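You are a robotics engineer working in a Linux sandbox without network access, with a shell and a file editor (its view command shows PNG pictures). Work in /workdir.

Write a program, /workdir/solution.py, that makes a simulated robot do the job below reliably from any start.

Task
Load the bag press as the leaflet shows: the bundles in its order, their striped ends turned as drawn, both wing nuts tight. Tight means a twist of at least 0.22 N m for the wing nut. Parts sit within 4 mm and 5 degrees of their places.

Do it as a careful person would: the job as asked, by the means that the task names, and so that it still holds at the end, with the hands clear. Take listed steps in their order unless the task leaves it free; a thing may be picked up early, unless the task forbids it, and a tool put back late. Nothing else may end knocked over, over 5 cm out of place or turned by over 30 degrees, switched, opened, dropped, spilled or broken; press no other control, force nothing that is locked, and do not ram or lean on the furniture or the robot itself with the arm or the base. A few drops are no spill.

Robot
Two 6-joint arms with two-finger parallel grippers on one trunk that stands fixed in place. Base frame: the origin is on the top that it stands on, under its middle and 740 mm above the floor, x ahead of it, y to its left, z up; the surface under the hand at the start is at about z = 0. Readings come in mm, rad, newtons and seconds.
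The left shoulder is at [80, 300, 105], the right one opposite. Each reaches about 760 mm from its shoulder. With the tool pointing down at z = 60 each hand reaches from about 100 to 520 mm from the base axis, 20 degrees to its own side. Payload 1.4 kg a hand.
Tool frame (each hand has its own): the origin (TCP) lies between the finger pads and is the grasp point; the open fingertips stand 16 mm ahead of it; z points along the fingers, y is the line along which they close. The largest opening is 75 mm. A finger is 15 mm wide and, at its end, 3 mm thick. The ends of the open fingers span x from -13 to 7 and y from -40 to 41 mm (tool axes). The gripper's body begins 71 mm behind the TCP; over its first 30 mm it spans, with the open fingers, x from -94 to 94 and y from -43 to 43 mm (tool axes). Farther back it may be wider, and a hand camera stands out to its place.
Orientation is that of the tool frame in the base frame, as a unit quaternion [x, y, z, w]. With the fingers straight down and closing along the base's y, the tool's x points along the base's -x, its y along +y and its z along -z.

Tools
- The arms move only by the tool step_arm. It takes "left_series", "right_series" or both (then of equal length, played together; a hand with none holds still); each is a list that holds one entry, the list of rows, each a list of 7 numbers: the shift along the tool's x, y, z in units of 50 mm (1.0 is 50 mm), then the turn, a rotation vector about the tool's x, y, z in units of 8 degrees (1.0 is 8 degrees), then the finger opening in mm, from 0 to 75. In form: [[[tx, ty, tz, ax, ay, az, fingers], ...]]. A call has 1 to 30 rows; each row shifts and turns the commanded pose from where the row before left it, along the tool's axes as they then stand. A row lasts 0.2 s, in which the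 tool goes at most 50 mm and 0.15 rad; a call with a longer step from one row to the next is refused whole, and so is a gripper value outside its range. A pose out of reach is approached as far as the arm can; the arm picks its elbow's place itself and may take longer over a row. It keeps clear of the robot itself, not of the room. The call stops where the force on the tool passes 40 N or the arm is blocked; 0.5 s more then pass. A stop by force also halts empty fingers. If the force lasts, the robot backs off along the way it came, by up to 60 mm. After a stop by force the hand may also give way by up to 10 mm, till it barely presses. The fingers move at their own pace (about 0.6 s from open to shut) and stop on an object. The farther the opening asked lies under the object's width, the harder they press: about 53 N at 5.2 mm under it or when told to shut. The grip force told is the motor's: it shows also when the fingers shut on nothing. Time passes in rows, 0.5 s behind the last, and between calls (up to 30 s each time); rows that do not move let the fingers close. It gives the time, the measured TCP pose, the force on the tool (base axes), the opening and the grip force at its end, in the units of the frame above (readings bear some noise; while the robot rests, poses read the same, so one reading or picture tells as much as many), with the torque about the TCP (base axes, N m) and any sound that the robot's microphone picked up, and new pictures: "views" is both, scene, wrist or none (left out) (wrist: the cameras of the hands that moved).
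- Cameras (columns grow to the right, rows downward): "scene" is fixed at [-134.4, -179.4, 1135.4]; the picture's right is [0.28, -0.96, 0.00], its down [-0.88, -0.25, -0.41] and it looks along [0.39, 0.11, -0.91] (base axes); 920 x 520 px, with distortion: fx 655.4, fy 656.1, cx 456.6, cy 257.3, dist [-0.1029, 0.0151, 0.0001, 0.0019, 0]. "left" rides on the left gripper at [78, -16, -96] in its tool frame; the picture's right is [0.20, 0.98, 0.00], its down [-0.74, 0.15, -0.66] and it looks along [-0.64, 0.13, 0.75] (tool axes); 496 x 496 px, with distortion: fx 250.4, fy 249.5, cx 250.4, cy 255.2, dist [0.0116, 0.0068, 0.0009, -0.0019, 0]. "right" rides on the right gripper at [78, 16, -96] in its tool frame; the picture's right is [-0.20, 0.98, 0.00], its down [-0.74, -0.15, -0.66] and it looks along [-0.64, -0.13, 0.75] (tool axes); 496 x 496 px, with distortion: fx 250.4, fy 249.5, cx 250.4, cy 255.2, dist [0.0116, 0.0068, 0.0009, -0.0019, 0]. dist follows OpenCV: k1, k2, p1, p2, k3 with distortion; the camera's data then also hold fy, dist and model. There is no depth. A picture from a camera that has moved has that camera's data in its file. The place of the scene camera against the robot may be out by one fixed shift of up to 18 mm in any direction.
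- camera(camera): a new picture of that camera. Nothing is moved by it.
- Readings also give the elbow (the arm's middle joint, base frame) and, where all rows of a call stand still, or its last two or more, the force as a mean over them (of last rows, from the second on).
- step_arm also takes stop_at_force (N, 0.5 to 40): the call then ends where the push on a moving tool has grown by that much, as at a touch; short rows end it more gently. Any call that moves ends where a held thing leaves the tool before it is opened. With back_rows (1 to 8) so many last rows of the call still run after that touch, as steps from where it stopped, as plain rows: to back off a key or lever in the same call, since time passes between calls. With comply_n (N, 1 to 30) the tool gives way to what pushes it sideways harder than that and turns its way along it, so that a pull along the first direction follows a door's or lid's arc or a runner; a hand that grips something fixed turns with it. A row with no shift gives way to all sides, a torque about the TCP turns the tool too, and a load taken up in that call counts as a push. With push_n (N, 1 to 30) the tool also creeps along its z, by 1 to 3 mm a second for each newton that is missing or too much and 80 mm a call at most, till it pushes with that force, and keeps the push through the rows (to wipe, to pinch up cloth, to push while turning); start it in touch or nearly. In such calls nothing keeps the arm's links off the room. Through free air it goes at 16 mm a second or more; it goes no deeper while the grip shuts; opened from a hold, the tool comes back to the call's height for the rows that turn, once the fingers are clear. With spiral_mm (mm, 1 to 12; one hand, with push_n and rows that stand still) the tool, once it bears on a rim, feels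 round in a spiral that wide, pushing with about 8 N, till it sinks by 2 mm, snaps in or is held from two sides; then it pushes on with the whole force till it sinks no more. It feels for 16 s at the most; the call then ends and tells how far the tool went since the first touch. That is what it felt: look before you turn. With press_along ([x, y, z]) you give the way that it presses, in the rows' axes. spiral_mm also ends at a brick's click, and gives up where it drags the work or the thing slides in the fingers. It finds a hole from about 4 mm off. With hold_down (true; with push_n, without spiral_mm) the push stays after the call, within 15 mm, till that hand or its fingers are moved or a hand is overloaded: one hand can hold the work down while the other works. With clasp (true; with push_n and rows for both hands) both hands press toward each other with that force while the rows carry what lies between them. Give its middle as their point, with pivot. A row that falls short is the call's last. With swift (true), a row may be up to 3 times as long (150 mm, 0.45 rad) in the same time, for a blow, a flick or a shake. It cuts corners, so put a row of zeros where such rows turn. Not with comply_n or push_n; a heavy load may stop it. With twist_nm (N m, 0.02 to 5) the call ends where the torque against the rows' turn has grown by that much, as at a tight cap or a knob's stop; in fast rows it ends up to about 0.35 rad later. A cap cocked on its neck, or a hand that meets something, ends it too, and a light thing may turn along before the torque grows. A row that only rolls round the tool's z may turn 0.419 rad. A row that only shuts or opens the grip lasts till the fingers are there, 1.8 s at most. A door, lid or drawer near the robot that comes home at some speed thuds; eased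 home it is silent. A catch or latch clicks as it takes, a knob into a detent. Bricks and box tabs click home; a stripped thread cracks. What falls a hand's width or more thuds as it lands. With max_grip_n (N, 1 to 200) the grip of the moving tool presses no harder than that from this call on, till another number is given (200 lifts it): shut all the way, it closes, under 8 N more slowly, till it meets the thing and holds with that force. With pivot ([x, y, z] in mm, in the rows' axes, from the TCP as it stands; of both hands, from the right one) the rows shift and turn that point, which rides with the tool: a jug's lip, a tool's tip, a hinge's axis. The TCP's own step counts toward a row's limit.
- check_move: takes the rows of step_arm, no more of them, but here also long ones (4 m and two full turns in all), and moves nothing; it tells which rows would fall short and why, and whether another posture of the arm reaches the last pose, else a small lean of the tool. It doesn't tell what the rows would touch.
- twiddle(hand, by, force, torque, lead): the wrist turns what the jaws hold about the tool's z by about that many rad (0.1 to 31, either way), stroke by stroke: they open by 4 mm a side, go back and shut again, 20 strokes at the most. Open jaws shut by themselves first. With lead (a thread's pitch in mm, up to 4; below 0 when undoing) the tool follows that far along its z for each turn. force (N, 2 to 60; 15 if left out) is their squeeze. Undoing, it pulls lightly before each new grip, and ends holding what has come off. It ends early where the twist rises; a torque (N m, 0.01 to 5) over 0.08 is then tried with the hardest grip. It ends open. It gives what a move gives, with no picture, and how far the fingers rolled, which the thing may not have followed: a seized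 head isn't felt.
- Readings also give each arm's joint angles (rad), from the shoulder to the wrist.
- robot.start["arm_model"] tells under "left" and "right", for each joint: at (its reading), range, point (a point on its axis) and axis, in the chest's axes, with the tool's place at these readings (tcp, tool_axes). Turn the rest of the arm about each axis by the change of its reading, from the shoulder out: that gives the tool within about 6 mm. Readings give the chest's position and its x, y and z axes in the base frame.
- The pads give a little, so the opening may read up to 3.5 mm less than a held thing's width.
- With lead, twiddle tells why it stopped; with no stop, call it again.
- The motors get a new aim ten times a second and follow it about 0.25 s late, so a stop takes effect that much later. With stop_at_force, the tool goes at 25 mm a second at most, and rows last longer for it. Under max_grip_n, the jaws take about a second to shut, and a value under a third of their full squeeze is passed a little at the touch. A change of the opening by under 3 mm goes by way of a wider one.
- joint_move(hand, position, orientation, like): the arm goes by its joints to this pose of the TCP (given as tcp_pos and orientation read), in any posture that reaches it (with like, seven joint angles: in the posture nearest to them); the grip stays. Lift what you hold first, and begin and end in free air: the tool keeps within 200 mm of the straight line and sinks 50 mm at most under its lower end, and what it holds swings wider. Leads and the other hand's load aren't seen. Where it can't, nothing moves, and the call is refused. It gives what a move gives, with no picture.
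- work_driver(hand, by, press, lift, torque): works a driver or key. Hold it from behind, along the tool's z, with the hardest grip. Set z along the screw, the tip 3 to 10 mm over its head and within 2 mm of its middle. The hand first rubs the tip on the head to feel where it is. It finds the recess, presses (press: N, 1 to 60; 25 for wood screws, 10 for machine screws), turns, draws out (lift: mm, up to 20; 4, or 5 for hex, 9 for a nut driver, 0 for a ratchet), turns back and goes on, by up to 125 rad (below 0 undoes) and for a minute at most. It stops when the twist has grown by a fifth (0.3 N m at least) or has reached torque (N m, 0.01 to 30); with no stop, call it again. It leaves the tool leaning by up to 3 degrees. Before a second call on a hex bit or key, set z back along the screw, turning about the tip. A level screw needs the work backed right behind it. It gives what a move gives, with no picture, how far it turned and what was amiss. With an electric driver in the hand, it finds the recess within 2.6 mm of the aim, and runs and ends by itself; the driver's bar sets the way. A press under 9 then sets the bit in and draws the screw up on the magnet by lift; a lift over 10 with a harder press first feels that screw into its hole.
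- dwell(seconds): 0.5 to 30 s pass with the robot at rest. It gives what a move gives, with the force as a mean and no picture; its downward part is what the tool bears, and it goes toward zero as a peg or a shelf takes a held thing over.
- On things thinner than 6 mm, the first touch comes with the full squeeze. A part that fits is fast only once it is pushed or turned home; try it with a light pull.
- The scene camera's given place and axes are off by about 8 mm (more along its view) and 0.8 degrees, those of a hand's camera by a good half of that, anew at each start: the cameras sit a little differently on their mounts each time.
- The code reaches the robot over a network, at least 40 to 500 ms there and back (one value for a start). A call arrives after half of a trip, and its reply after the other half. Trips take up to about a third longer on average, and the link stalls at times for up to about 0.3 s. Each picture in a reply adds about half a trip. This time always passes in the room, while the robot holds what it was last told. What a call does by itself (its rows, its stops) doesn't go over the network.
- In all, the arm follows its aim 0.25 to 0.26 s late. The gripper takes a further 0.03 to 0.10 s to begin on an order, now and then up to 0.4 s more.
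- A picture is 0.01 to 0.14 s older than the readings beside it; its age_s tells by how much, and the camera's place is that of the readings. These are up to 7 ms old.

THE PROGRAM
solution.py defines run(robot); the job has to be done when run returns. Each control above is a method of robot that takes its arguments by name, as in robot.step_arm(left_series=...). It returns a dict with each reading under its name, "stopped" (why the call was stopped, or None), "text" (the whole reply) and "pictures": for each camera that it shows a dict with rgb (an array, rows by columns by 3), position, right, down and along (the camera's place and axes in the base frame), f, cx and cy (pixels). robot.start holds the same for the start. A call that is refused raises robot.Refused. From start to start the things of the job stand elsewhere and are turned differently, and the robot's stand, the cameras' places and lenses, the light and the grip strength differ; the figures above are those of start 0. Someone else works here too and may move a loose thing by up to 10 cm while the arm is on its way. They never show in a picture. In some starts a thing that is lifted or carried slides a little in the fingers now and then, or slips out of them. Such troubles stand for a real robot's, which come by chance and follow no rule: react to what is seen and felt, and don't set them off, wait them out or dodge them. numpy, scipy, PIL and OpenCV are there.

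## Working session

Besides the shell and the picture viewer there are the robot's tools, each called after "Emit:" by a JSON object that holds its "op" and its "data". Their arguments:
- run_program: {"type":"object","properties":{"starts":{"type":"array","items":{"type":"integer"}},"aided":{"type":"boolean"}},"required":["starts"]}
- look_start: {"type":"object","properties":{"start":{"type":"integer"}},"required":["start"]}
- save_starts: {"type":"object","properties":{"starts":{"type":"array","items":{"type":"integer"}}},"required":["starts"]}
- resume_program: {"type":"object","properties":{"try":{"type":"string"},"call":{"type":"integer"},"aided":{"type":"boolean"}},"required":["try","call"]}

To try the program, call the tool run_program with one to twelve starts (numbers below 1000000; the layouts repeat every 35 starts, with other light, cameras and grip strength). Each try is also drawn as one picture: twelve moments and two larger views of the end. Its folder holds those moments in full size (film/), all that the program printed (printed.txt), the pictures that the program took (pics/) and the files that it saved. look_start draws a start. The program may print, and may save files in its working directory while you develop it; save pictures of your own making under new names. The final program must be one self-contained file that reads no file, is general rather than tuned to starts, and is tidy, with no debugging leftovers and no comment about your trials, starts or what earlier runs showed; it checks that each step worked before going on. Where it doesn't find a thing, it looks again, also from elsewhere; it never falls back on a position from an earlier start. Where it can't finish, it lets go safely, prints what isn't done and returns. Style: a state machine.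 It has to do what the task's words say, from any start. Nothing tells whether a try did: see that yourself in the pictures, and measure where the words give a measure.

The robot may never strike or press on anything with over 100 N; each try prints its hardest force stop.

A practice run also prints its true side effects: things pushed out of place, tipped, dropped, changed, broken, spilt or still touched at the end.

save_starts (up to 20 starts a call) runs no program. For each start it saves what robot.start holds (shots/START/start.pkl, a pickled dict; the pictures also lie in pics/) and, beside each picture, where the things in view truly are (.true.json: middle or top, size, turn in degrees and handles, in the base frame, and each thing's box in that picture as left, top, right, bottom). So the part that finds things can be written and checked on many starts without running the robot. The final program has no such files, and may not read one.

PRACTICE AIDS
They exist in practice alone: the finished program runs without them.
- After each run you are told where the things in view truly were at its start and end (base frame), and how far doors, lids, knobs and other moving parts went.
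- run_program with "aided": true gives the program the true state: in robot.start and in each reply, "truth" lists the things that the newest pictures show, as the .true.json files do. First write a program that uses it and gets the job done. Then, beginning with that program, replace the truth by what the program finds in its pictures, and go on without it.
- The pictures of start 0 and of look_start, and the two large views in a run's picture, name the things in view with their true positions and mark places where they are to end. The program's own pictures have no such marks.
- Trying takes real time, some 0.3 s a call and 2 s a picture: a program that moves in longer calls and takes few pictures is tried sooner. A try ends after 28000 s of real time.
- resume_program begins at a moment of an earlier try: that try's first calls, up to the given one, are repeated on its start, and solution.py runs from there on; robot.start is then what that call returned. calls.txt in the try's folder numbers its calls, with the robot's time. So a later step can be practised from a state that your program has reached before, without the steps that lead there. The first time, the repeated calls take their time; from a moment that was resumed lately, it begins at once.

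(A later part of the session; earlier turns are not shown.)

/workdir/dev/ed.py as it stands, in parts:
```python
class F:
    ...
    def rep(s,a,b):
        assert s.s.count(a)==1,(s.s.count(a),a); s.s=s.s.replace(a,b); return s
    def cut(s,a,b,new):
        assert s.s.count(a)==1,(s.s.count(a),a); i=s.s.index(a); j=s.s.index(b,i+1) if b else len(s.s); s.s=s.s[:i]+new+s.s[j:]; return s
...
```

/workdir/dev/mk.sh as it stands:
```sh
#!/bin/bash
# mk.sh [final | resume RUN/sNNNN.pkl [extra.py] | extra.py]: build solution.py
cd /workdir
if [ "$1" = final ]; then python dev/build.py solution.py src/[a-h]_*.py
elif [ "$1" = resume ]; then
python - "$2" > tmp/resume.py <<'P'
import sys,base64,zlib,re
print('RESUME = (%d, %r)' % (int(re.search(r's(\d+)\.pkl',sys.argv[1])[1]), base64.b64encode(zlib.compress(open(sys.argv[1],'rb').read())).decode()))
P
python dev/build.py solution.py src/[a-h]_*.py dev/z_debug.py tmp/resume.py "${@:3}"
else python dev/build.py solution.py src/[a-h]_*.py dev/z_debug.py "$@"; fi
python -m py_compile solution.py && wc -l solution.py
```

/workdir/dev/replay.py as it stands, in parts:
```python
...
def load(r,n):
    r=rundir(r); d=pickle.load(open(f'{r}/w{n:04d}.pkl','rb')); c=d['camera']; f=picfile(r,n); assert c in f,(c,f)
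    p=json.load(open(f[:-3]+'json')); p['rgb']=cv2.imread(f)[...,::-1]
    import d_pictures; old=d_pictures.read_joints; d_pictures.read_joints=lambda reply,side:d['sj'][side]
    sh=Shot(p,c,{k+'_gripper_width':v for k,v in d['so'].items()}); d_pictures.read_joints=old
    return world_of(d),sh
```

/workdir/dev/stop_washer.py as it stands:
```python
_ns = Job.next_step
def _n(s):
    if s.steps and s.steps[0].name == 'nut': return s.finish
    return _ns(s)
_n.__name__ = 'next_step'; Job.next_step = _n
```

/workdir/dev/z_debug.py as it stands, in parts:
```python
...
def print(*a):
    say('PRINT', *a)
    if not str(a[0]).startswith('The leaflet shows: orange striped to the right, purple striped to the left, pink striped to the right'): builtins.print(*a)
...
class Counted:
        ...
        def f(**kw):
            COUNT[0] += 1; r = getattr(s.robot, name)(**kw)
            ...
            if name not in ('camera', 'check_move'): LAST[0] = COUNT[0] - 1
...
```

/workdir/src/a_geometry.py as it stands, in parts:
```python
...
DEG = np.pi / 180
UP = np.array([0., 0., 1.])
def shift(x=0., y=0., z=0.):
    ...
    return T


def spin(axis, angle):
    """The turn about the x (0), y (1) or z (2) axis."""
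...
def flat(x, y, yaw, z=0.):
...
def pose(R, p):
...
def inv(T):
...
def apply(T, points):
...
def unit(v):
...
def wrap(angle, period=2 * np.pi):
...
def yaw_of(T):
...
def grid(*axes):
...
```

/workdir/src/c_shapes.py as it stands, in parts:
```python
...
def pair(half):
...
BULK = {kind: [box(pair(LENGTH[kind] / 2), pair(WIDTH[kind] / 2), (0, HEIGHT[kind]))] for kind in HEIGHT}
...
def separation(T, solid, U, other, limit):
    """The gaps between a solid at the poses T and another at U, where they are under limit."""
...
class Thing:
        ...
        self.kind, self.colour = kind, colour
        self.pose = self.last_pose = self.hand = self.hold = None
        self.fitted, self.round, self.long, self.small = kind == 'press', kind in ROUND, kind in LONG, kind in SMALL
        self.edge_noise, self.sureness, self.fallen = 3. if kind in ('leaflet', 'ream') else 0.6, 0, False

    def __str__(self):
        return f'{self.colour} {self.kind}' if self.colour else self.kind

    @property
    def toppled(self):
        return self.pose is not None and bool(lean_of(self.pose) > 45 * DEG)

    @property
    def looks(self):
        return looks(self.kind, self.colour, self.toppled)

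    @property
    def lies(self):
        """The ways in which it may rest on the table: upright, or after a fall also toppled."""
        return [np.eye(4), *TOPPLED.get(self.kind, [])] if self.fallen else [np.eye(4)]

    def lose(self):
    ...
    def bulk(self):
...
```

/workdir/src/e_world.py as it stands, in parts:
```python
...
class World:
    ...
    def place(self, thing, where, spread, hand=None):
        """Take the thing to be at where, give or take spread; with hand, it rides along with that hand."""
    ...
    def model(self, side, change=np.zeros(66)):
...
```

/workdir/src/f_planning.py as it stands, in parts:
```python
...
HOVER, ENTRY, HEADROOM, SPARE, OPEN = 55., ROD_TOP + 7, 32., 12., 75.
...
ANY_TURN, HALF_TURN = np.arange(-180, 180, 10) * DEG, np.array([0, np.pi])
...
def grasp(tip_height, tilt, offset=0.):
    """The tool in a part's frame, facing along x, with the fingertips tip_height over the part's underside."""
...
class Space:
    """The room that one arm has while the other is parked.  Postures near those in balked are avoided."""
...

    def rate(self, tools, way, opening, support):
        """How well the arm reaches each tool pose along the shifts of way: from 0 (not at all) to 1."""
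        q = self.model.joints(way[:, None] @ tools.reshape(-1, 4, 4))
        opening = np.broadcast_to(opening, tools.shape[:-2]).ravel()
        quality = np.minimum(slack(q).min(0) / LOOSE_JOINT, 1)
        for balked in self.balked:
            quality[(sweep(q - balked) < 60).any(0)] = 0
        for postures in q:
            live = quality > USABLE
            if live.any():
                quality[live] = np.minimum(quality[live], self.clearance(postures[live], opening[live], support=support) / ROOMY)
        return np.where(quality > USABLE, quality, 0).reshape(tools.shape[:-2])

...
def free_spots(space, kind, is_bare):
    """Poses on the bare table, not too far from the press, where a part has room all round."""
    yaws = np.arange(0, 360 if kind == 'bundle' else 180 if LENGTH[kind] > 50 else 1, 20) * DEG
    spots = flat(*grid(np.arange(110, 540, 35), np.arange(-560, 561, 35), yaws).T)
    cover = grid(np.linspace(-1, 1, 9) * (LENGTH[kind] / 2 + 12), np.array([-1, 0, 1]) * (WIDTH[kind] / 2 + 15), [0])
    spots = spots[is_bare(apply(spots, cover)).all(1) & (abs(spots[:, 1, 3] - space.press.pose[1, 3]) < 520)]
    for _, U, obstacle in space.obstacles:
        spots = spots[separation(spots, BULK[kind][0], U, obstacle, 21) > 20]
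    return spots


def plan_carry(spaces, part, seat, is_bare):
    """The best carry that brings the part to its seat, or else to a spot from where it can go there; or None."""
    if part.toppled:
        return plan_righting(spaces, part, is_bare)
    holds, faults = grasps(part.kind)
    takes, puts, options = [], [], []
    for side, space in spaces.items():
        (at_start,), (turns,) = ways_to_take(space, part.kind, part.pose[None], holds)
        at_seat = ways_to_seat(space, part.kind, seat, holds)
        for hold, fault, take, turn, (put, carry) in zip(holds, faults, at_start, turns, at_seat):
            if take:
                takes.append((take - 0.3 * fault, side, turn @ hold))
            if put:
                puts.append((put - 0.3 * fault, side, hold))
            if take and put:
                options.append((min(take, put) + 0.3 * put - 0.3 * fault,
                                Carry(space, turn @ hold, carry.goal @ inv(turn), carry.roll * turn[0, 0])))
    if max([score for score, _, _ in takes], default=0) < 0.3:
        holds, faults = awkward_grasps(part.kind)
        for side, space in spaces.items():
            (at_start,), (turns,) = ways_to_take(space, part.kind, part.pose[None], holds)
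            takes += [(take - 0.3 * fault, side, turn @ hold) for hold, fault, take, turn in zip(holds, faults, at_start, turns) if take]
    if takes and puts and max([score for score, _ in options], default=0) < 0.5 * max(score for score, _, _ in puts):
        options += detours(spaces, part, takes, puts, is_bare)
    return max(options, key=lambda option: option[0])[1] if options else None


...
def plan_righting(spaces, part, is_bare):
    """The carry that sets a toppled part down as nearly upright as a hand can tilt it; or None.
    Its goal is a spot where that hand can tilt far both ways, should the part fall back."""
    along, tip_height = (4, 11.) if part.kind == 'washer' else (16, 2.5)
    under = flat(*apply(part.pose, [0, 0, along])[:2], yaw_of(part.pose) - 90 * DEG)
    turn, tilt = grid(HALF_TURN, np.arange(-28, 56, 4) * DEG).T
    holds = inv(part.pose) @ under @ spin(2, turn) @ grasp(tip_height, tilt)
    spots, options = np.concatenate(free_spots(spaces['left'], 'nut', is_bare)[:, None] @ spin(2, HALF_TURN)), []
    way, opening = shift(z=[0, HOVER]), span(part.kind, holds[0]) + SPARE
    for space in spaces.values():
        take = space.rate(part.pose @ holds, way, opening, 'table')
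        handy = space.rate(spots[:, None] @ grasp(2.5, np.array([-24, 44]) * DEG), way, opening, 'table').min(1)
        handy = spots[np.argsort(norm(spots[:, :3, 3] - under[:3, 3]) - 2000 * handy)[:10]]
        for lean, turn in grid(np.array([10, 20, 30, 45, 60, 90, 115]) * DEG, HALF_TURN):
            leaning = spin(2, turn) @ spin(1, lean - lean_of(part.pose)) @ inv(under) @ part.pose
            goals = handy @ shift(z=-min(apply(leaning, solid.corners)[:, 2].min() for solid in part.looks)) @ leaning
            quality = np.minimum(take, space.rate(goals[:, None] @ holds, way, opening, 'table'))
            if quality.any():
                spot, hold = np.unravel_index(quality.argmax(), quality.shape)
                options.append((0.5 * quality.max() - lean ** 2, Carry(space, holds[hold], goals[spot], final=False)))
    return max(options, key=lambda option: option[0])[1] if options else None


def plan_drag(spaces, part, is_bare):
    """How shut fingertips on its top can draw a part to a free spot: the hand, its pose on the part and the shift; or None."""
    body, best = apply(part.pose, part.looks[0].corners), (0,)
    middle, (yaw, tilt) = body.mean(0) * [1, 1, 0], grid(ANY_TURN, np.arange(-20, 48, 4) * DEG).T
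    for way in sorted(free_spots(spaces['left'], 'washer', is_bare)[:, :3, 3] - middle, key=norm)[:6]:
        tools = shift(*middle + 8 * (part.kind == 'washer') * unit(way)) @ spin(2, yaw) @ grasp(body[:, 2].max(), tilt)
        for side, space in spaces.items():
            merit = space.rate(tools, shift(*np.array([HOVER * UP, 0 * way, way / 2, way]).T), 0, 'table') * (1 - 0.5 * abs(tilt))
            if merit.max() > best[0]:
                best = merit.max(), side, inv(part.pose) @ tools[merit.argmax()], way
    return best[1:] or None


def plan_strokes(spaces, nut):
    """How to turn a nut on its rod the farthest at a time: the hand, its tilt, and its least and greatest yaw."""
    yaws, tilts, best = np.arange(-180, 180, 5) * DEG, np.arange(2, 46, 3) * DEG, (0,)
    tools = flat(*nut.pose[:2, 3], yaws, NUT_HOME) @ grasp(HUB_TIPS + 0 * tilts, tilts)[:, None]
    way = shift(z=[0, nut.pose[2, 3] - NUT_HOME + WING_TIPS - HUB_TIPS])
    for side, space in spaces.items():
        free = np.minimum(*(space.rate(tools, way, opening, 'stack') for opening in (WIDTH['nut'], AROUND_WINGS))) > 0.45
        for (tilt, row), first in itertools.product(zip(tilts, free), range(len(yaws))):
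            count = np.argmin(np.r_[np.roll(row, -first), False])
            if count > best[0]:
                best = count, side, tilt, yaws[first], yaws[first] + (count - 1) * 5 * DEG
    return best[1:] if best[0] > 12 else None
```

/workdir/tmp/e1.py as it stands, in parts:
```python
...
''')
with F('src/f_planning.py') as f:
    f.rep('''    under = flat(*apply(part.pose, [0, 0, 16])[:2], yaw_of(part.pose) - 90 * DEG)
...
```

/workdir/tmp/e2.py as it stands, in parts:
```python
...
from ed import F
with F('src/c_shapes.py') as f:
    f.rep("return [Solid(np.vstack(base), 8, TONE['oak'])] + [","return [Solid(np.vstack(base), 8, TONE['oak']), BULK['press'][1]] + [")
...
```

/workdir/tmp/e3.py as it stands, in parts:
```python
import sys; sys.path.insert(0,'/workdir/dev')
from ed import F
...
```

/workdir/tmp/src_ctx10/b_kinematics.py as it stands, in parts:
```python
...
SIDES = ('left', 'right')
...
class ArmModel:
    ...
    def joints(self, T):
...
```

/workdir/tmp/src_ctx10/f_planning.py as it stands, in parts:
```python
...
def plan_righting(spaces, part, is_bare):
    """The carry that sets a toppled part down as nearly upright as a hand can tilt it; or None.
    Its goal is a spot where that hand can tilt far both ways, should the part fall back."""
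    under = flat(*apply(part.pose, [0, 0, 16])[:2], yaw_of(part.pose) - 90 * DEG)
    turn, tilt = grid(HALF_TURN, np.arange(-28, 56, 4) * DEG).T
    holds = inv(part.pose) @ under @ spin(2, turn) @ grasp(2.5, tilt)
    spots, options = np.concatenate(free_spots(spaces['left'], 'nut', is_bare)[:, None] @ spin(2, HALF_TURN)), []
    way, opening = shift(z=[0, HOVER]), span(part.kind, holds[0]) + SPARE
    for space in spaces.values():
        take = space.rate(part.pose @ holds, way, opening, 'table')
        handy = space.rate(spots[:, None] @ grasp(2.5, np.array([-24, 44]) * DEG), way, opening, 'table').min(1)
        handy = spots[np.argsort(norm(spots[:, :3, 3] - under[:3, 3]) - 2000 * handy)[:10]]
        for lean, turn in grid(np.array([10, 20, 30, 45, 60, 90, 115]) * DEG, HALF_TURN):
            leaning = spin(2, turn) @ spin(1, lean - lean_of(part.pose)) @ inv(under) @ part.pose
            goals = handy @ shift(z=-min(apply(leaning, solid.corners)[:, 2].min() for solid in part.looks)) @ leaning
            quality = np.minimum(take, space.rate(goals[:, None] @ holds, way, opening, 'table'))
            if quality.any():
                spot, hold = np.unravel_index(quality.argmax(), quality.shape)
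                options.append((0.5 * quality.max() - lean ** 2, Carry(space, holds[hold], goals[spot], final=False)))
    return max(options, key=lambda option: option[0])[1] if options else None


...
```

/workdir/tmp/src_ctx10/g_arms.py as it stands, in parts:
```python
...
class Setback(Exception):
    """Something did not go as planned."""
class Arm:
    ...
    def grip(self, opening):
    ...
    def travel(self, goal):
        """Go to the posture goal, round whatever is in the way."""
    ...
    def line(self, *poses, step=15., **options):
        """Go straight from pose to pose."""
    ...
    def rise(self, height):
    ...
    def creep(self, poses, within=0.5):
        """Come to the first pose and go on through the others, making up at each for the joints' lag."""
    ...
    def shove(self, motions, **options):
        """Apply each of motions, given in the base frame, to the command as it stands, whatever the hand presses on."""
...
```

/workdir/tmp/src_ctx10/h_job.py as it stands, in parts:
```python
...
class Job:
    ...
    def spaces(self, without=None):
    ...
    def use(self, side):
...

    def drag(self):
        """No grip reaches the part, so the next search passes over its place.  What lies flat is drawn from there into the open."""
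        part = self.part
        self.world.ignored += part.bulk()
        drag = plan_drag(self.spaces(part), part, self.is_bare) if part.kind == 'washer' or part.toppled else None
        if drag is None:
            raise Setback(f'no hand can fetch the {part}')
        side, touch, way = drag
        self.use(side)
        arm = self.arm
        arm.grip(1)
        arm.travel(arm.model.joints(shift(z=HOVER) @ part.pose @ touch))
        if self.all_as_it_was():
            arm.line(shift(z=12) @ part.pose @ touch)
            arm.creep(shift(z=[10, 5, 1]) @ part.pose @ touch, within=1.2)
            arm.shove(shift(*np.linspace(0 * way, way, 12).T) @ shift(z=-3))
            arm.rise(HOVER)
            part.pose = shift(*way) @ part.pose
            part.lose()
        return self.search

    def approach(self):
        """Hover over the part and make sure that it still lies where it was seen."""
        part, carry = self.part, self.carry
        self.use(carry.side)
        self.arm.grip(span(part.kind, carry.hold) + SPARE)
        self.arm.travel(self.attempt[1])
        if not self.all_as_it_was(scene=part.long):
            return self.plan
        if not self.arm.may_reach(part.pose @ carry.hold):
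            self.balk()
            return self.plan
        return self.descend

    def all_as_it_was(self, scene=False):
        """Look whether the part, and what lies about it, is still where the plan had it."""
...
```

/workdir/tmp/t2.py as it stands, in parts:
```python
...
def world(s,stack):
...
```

```bash
cd /workdir && cat > tmp/e4.py <<'E'
import sys; sys.path.insert(0,'/workdir/dev')
from ed import F
with F('src/c_shapes.py') as f:
    f.rep('''    @property
    def looks(self):''','''    @property
    def on_edge(self):
        return self.kind == 'washer' and self.toppled

    @property
    def looks(self):''')
with F('src/f_planning.py') as f:
    f.rep('''    along, tip_height = (4, 11.) if part.kind == 'washer' else (16, 2.5)
    under = flat(*apply(part.pose, [0, 0, along])[:2]''','''    under = flat(*apply(part.pose, [0, 0, 16])[:2]''')
    f.rep("spin(2, turn) @ grasp(tip_height, tilt)\n","spin(2, turn) @ grasp(2.5, tilt)\n")
    f.rep("        return plan_righting(spaces, part, is_bare)\n","        return None if part.on_edge else plan_righting(spaces, part, is_bare)\n")
    f.rep('''    for _, U, obstacle in space.obstacles:
        spots = spots[separation(spots, BULK[kind][0], U, obstacle, 21) > 20]
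    return spots
''','''    return spots[space.room(kind, spots) > 20]
''')
    f.rep('''    def rate(self, tools''','''    def room(self, kind, spots):
        """The least gap, up to 21 mm, round a part at each of spots."""
        return np.min([separation(spots, BULK[kind][0], U, obstacle, 21) for _, U, obstacle in self.obstacles], 0)

    def rate(self, tools''')
    f.cut("def plan_drag(","def plan_strokes(",'''def plan_drag(spaces, part, is_bare):
    """How shut fingertips can draw a part by its top to a free spot, or tip it off its edge:
    the hand, its pose on the part and the shift; or None."""
    body, best = apply(part.pose, part.looks[0].corners), (0,)
    middle, (yaw, tilt) = body.mean(0) * [1, 1, 0], grid(ANY_TURN, np.arange(-20, 48, 4) * DEG).T
    if part.on_edge:
        ways, ahead, height = np.outer(pair(34), part.pose[:3, 2]), -26, 27.
    else:
        ways = sorted(free_spots(spaces['left'], 'washer', is_bare)[:, :3, 3] - middle, key=norm)[:6]
        ahead, height = 8 * (part.kind == 'washer'), body[:, 2].max()
    for way in ways:
        tools = shift(*middle + ahead * unit(way)) @ spin(2, yaw) @ grasp(height, tilt)
        for side, space in spaces.items():
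            merit = space.rate(tools, shift(*np.array([HOVER * UP, 0 * way, way / 2, way]).T), 0, 'table') * (1 - 0.5 * abs(tilt))
            merit *= space.room('washer', shift(*middle + way)[None]).clip(2)
            if merit.max() > best[0]:
                best = merit.max(), side, inv(part.pose) @ tools[merit.argmax()], way
    return best[1:] or None


''')
with F('src/h_job.py') as f:
    f.cut("    def drag(self):","    def approach(self):",'''    def drag(self):
        """No grip reaches the part.  What lies flat is drawn into the open, what stands on its edge is tipped over.
        Either way, the next search passes over its present place."""
        part = self.part
        drag = plan_drag(self.spaces(part), part, self.is_bare) if part.kind == 'washer' or part.toppled else None
        if drag is None:
            self.world.ignored += part.bulk()
            raise Setback(f'no hand can fetch the {part}')
        side, touch, way = drag
        self.use(side)
        arm = self.arm
        arm.grip(1)
        arm.travel(arm.model.joints(shift(z=HOVER) @ part.pose @ touch))
        if not (part.on_edge or self.all_as_it_was()):
            return self.plan
        arm.line(shift(z=12) @ part.pose @ touch)
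        arm.creep(shift(z=[10, 5, 1]) @ part.pose @ touch, within=1.2)
        arm.shove(shift(*np.linspace(0 * way, way, 12).T) @ shift(z=-3))
        arm.rise(HOVER)
        self.world.ignored += part.bulk()
        part.pose = shift(*way) @ part.pose
        part.lose()
        return self.search

''')
E
python tmp/e4.py && sed -n '/def plan_drag/,/def plan_strokes/p' src/f_planning.py | tail -8 && cat > dev/x29.py <<'E'
from replay import *
bare=lambda p:(p[...,0]>60)&(p[...,0]<640)&(abs(p[...,1])<620)
for n in (594,666):
    w,sh=load('047_start1016',n); part=next(t for t in w.parts if t.on_edge)
    t0=time.time(); d=plan_drag({s:Space(w,s,part) for s in SIDES},part,bare); print(wrap(yaw_of(part.pose),np.pi)/DEG,d[0],(part.pose@d[1])[:3].round(2).tolist(),d[2],time.time()-t0)
t0=time.time(); print(len(free_spots(Space(w,'left'),'bundle',bare)),time.time()-t0)
E
cd dev && OMP_NUM_THREADS=1 python x29.py; cd ..; echo "PATIENCE['search'] = 3" >> dev/stop_washer.py; bash dev/mk.sh resume runs/046_start1016/s0578.pkl dev/stop_washer.py
```

```text
            merit = space.rate(tools, shift(*np.array([HOVER * UP, 0 * way, way / 2, way]).T), 0, 'table') * (1 - 0.5 * abs(tilt))
            merit *= space.room('washer', shift(*middle + way)[None]).clip(2)
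            if merit.max() > best[0]:
                best = merit.max(), side, inv(part.pose) @ tools[merit.argmax()], way
    return best[1:] or None


def plan_strokes(spaces, nut):
46.61983891624452 left [[0.87, 0.5, -0.0, 259.73], [0.5, -0.87, -0.0, 162.36], [-0.0, -0.0, -1.0, 43.0]] [-24.71  23.35  -0.  ] 0.4618539810180664
48.77105923388207 left [[0.86, 0.5, 0.06, 261.27], [0.5, -0.87, 0.03, 164.28], [0.07, -0.0, -1.0, 43.38]] [-25.57  22.41   0.  ] 0.44687461853027344
2332 0.14112591743469238
2131 solution.py
```

Emit:
{"op": "resume_program", "data": {"try": "046_start1016", "call": 578}}

```text
start 1016: the program ran to its end; ended at 1027 s after 81 calls; force stops 0; side effects: none; picture: runs/048_start1016/film.png
truly, at the start (base frame, mm): orange bundle middle [256.0, 361.0, 10.0], turned -2.0 degrees; press board middle [370.0, -182.0, 5.0], turned -3.0 degrees; purple bundle middle [282.0, 274.0, 10.0], turned -9.0 degrees; press board middle [355.0, -262.0, 5.0], turned 0.0 degrees; pink bundle middle [265.0, 510.0, 10.0], turned 6.0 degrees; top beam middle [352.0, -446.0, 9.0], turned 64.0 degrees; spacer sleeve middle [443.0, -10.0, 15.0], turned 102.0 degrees; spacer sleeve middle [416.0, 119.0, 15.0], turned 103.0 degrees; thick washer middle [242.0, 172.0, 4.0], turned -7.0 degrees; thick washer middle [133.0, 41.0, 4.0], turned -72.0 degrees; wing nut middle [172.0, 151.0, 13.0], turned -136.0 degrees; wing nut middle [196.0, -75.0, 13.0], turned -19.0 degrees; leaflet middle [615.0, 88.0, 133.0], turned -95.0 degrees; blotting paper ream middle [650.0, 490.0, 15.0], turned -88.0 degrees
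truly, at the end (base frame, mm): orange bundle middle [330.0, 49.0, 40.0], turned -90.0 degrees; press board middle [330.0, 49.0, 54.0], turned 90.0 degrees; purple bundle middle [330.0, 50.0, 69.0], turned 90.0 degrees; press board middle [331.0, 50.0, 83.0], turned 90.0 degrees; pink bundle middle [331.0, 50.0, 98.0], turned -90.0 degrees; top beam middle [329.0, 49.0, 117.0], turned -90.0 degrees; spacer sleeve middle [330.0, -64.0, 141.0], turned 66.0 degrees; spacer sleeve middle [330.0, 166.0, 141.0], turned 150.0 degrees; thick washer middle [331.0, -64.0, 160.0], turned -50.0 degrees; thick washer middle [330.0, 164.0, 160.0], turned -6.0 degrees; wing nut middle [172.0, 151.0, 13.0], turned -136.0 degrees; wing nut middle [196.0, -75.0, 13.0], turned -19.0 degrees
The press is loaded and both nuts are tight.
t 1027.2 cpu 9
```

```bash
cd /workdir && cat dev/fakeall.sh; time (timeout 500 bash dev/fakeall.sh 2>&1 | cut -c1-100 | tail -40); bash dev/mk.sh
```

```text
export OMP_NUM_THREADS=1; cd /workdir
python dev/fake.py $(seq 0 2 34) > tmp/f0.txt 2>&1 &
python dev/fake.py $(seq 1 2 34) > tmp/f1.txt 2>&1; wait; sort -n tmp/f0.txt tmp/f1.txt
0 v4/4  L R lL R lL R L L L R L R n18 n18 .  t1118 cpu11 (9.1, 'lower', 'orange bundle')
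1 v4/4  L R lL R L R R R L R L R n18 n18 .  t1076 cpu11 (7.5, 'lower', 'board')
2 v4/4  L R lL R L R rL R L R L R n18 n18 .  t1114 cpu13 (7.0, 'take', 'sleeve')
3 v4/4  L R L R lL R lL L L R lL L n18 n18 .  t1122 cpu18 (4.6, 'descend', 'nut')
4 v4/4  L R lL R lL R L R R SSSSSSSSSS [Not done: fit the right washer, fit the left nut, fit the ri
5 v4/4  lL R L R lL R L R L R L R n18 n18 .  t1122 cpu10 (7.5, 'lower', 'board')
6 v3/4  L L L R lR L L L L L L L n18 n18 .  t1034 cpu11 (6.9, 'descend', 'washer')
7 v4/3  L R lL R lL R L SSSSSSSSSS [Not done: fit the right sleeve, fit the left washer, fit the rig
8 v4/4  L L L R L R L L L R L L n18 n18 .  t1050 cpu10 (-3.3, 'descend', 'purple bundle')
9 v4/4  lL R lR R lR R L R R R L R n18 n18 .  t1135 cpu12 (9.0, 'lower', 'orange bundle')
10 v4/4  lL L lL R lL R L L L R L L n18 n18 .  t1144 cpu10 (9.1, 'lower', 'orange bundle')
11 v4/4  L lL L R L R L R L R L R n18 n18 .  t1094 cpu9 (7.9, 'lower', 'board')
12 v4/4  L R lL R lL R L R L R R R n18 n18 .  t1099 cpu9 (9.1, 'lower', 'orange bundle')
13 v4/4  R R R R L R R R L R L R n18 n18 .  t1030 cpu11 (2.7, 'descend', 'nut')
14 v4/4  L R R R L R R R L R L R n18 n18 .  t1046 cpu9 (5.0, 'descend', 'purple bundle')
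15 v4/4  L R lL R L R L L L R L R n18 n18 .  t1081 cpu9 (2.6, 'take', 'sleeve')
16 v4/4  L R lL R lL R L L L L L R n18 n18 .  t1096 cpu10 (6.1, 'take', 'board')
17 v4/3  R R rR R L R L R L R L lR n18 n18 .  t1100 cpu13 (8.0, 'take', 'purple bundle')
18 v4/3  R R R R R R R R R R R R n18 n18 .  t990 cpu10 (5.8, 'lower', 'orange bundle')
19 v4/4  L R L R lL R L R L R L R n18 n18 .  t1110 cpu10 (3.2, 'descend', 'purple bundle')
20 v4/4  L L L R L R L L L R L R n18 n18 .  t1054 cpu9 (5.4, 'release', 'purple bundle')
21 v4/4  L R lL R lL R L L L R L R n18 n18 .  t1103 cpu10 (9.1, 'lower', 'orange bundle')
22 v4/4  L R lL R L R L L L R R R n18 n18 .  t1060 cpu8 (7.6, 'descend', 'orange bundle')
23 v4/4  lL L L L L R L L L L L L n18 n18 .  t1065 cpu9 (9.1, 'lower', 'orange bundle')
24 v4/4  L R L R lL R R R L R L R n18 n18 .  t1096 cpu11 (3.2, 'descend', 'washer')
25 v4/4  lL L lL R lL R L L L R L R n18 n18 .  t1126 cpu10 (5.6, 'descend', 'beam')
26 v4/4  L R lL R L R L R L R L R n18 n18 .  t1106 cpu13 (5.8, 'descend', 'nut')
27 v4/4  L R R R L R L R L R R R n18 n18 .  t1040 cpu9 (5.3, 'take', 'orange bundle')
28 v3/4  L L L R L R L L L R L L n18 n18 .  t1040 cpu10 (5.8, 'lower', 'board')
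29 v4/3  L L lL R lL R L L lL L L L n18 n18 .  t1095 cpu11 (9.1, 'lower', 'orange bundle')
30 v4/4  L R lL R L R L R L R R R n18 n18 .  t1076 cpu9 (9.1, 'lower', 'orange bundle')
31 v4/4  L R lL R lL R L R L R L R n18 n18 .  t1127 cpu12 (9.1, 'lower', 'orange bundle')
32 v4/4  lL R lL R L R L R rL R L R n18 n18 .  t1167 cpu12 (5.7, 'descend', 'washer')
33 v4/4  R R lR R R R R R R R L R n18 n18 .  t1048 cpu11 (3.6, 'bring', 'nut')
34 v4/4  L R L R L R L R L R L R n18 n18 .  t1059 cpu8 (7.5, 'lower', 'board')
2124 solution.py
real	3m27.337s
user	6m48.883s
sys	0m1.287s
```

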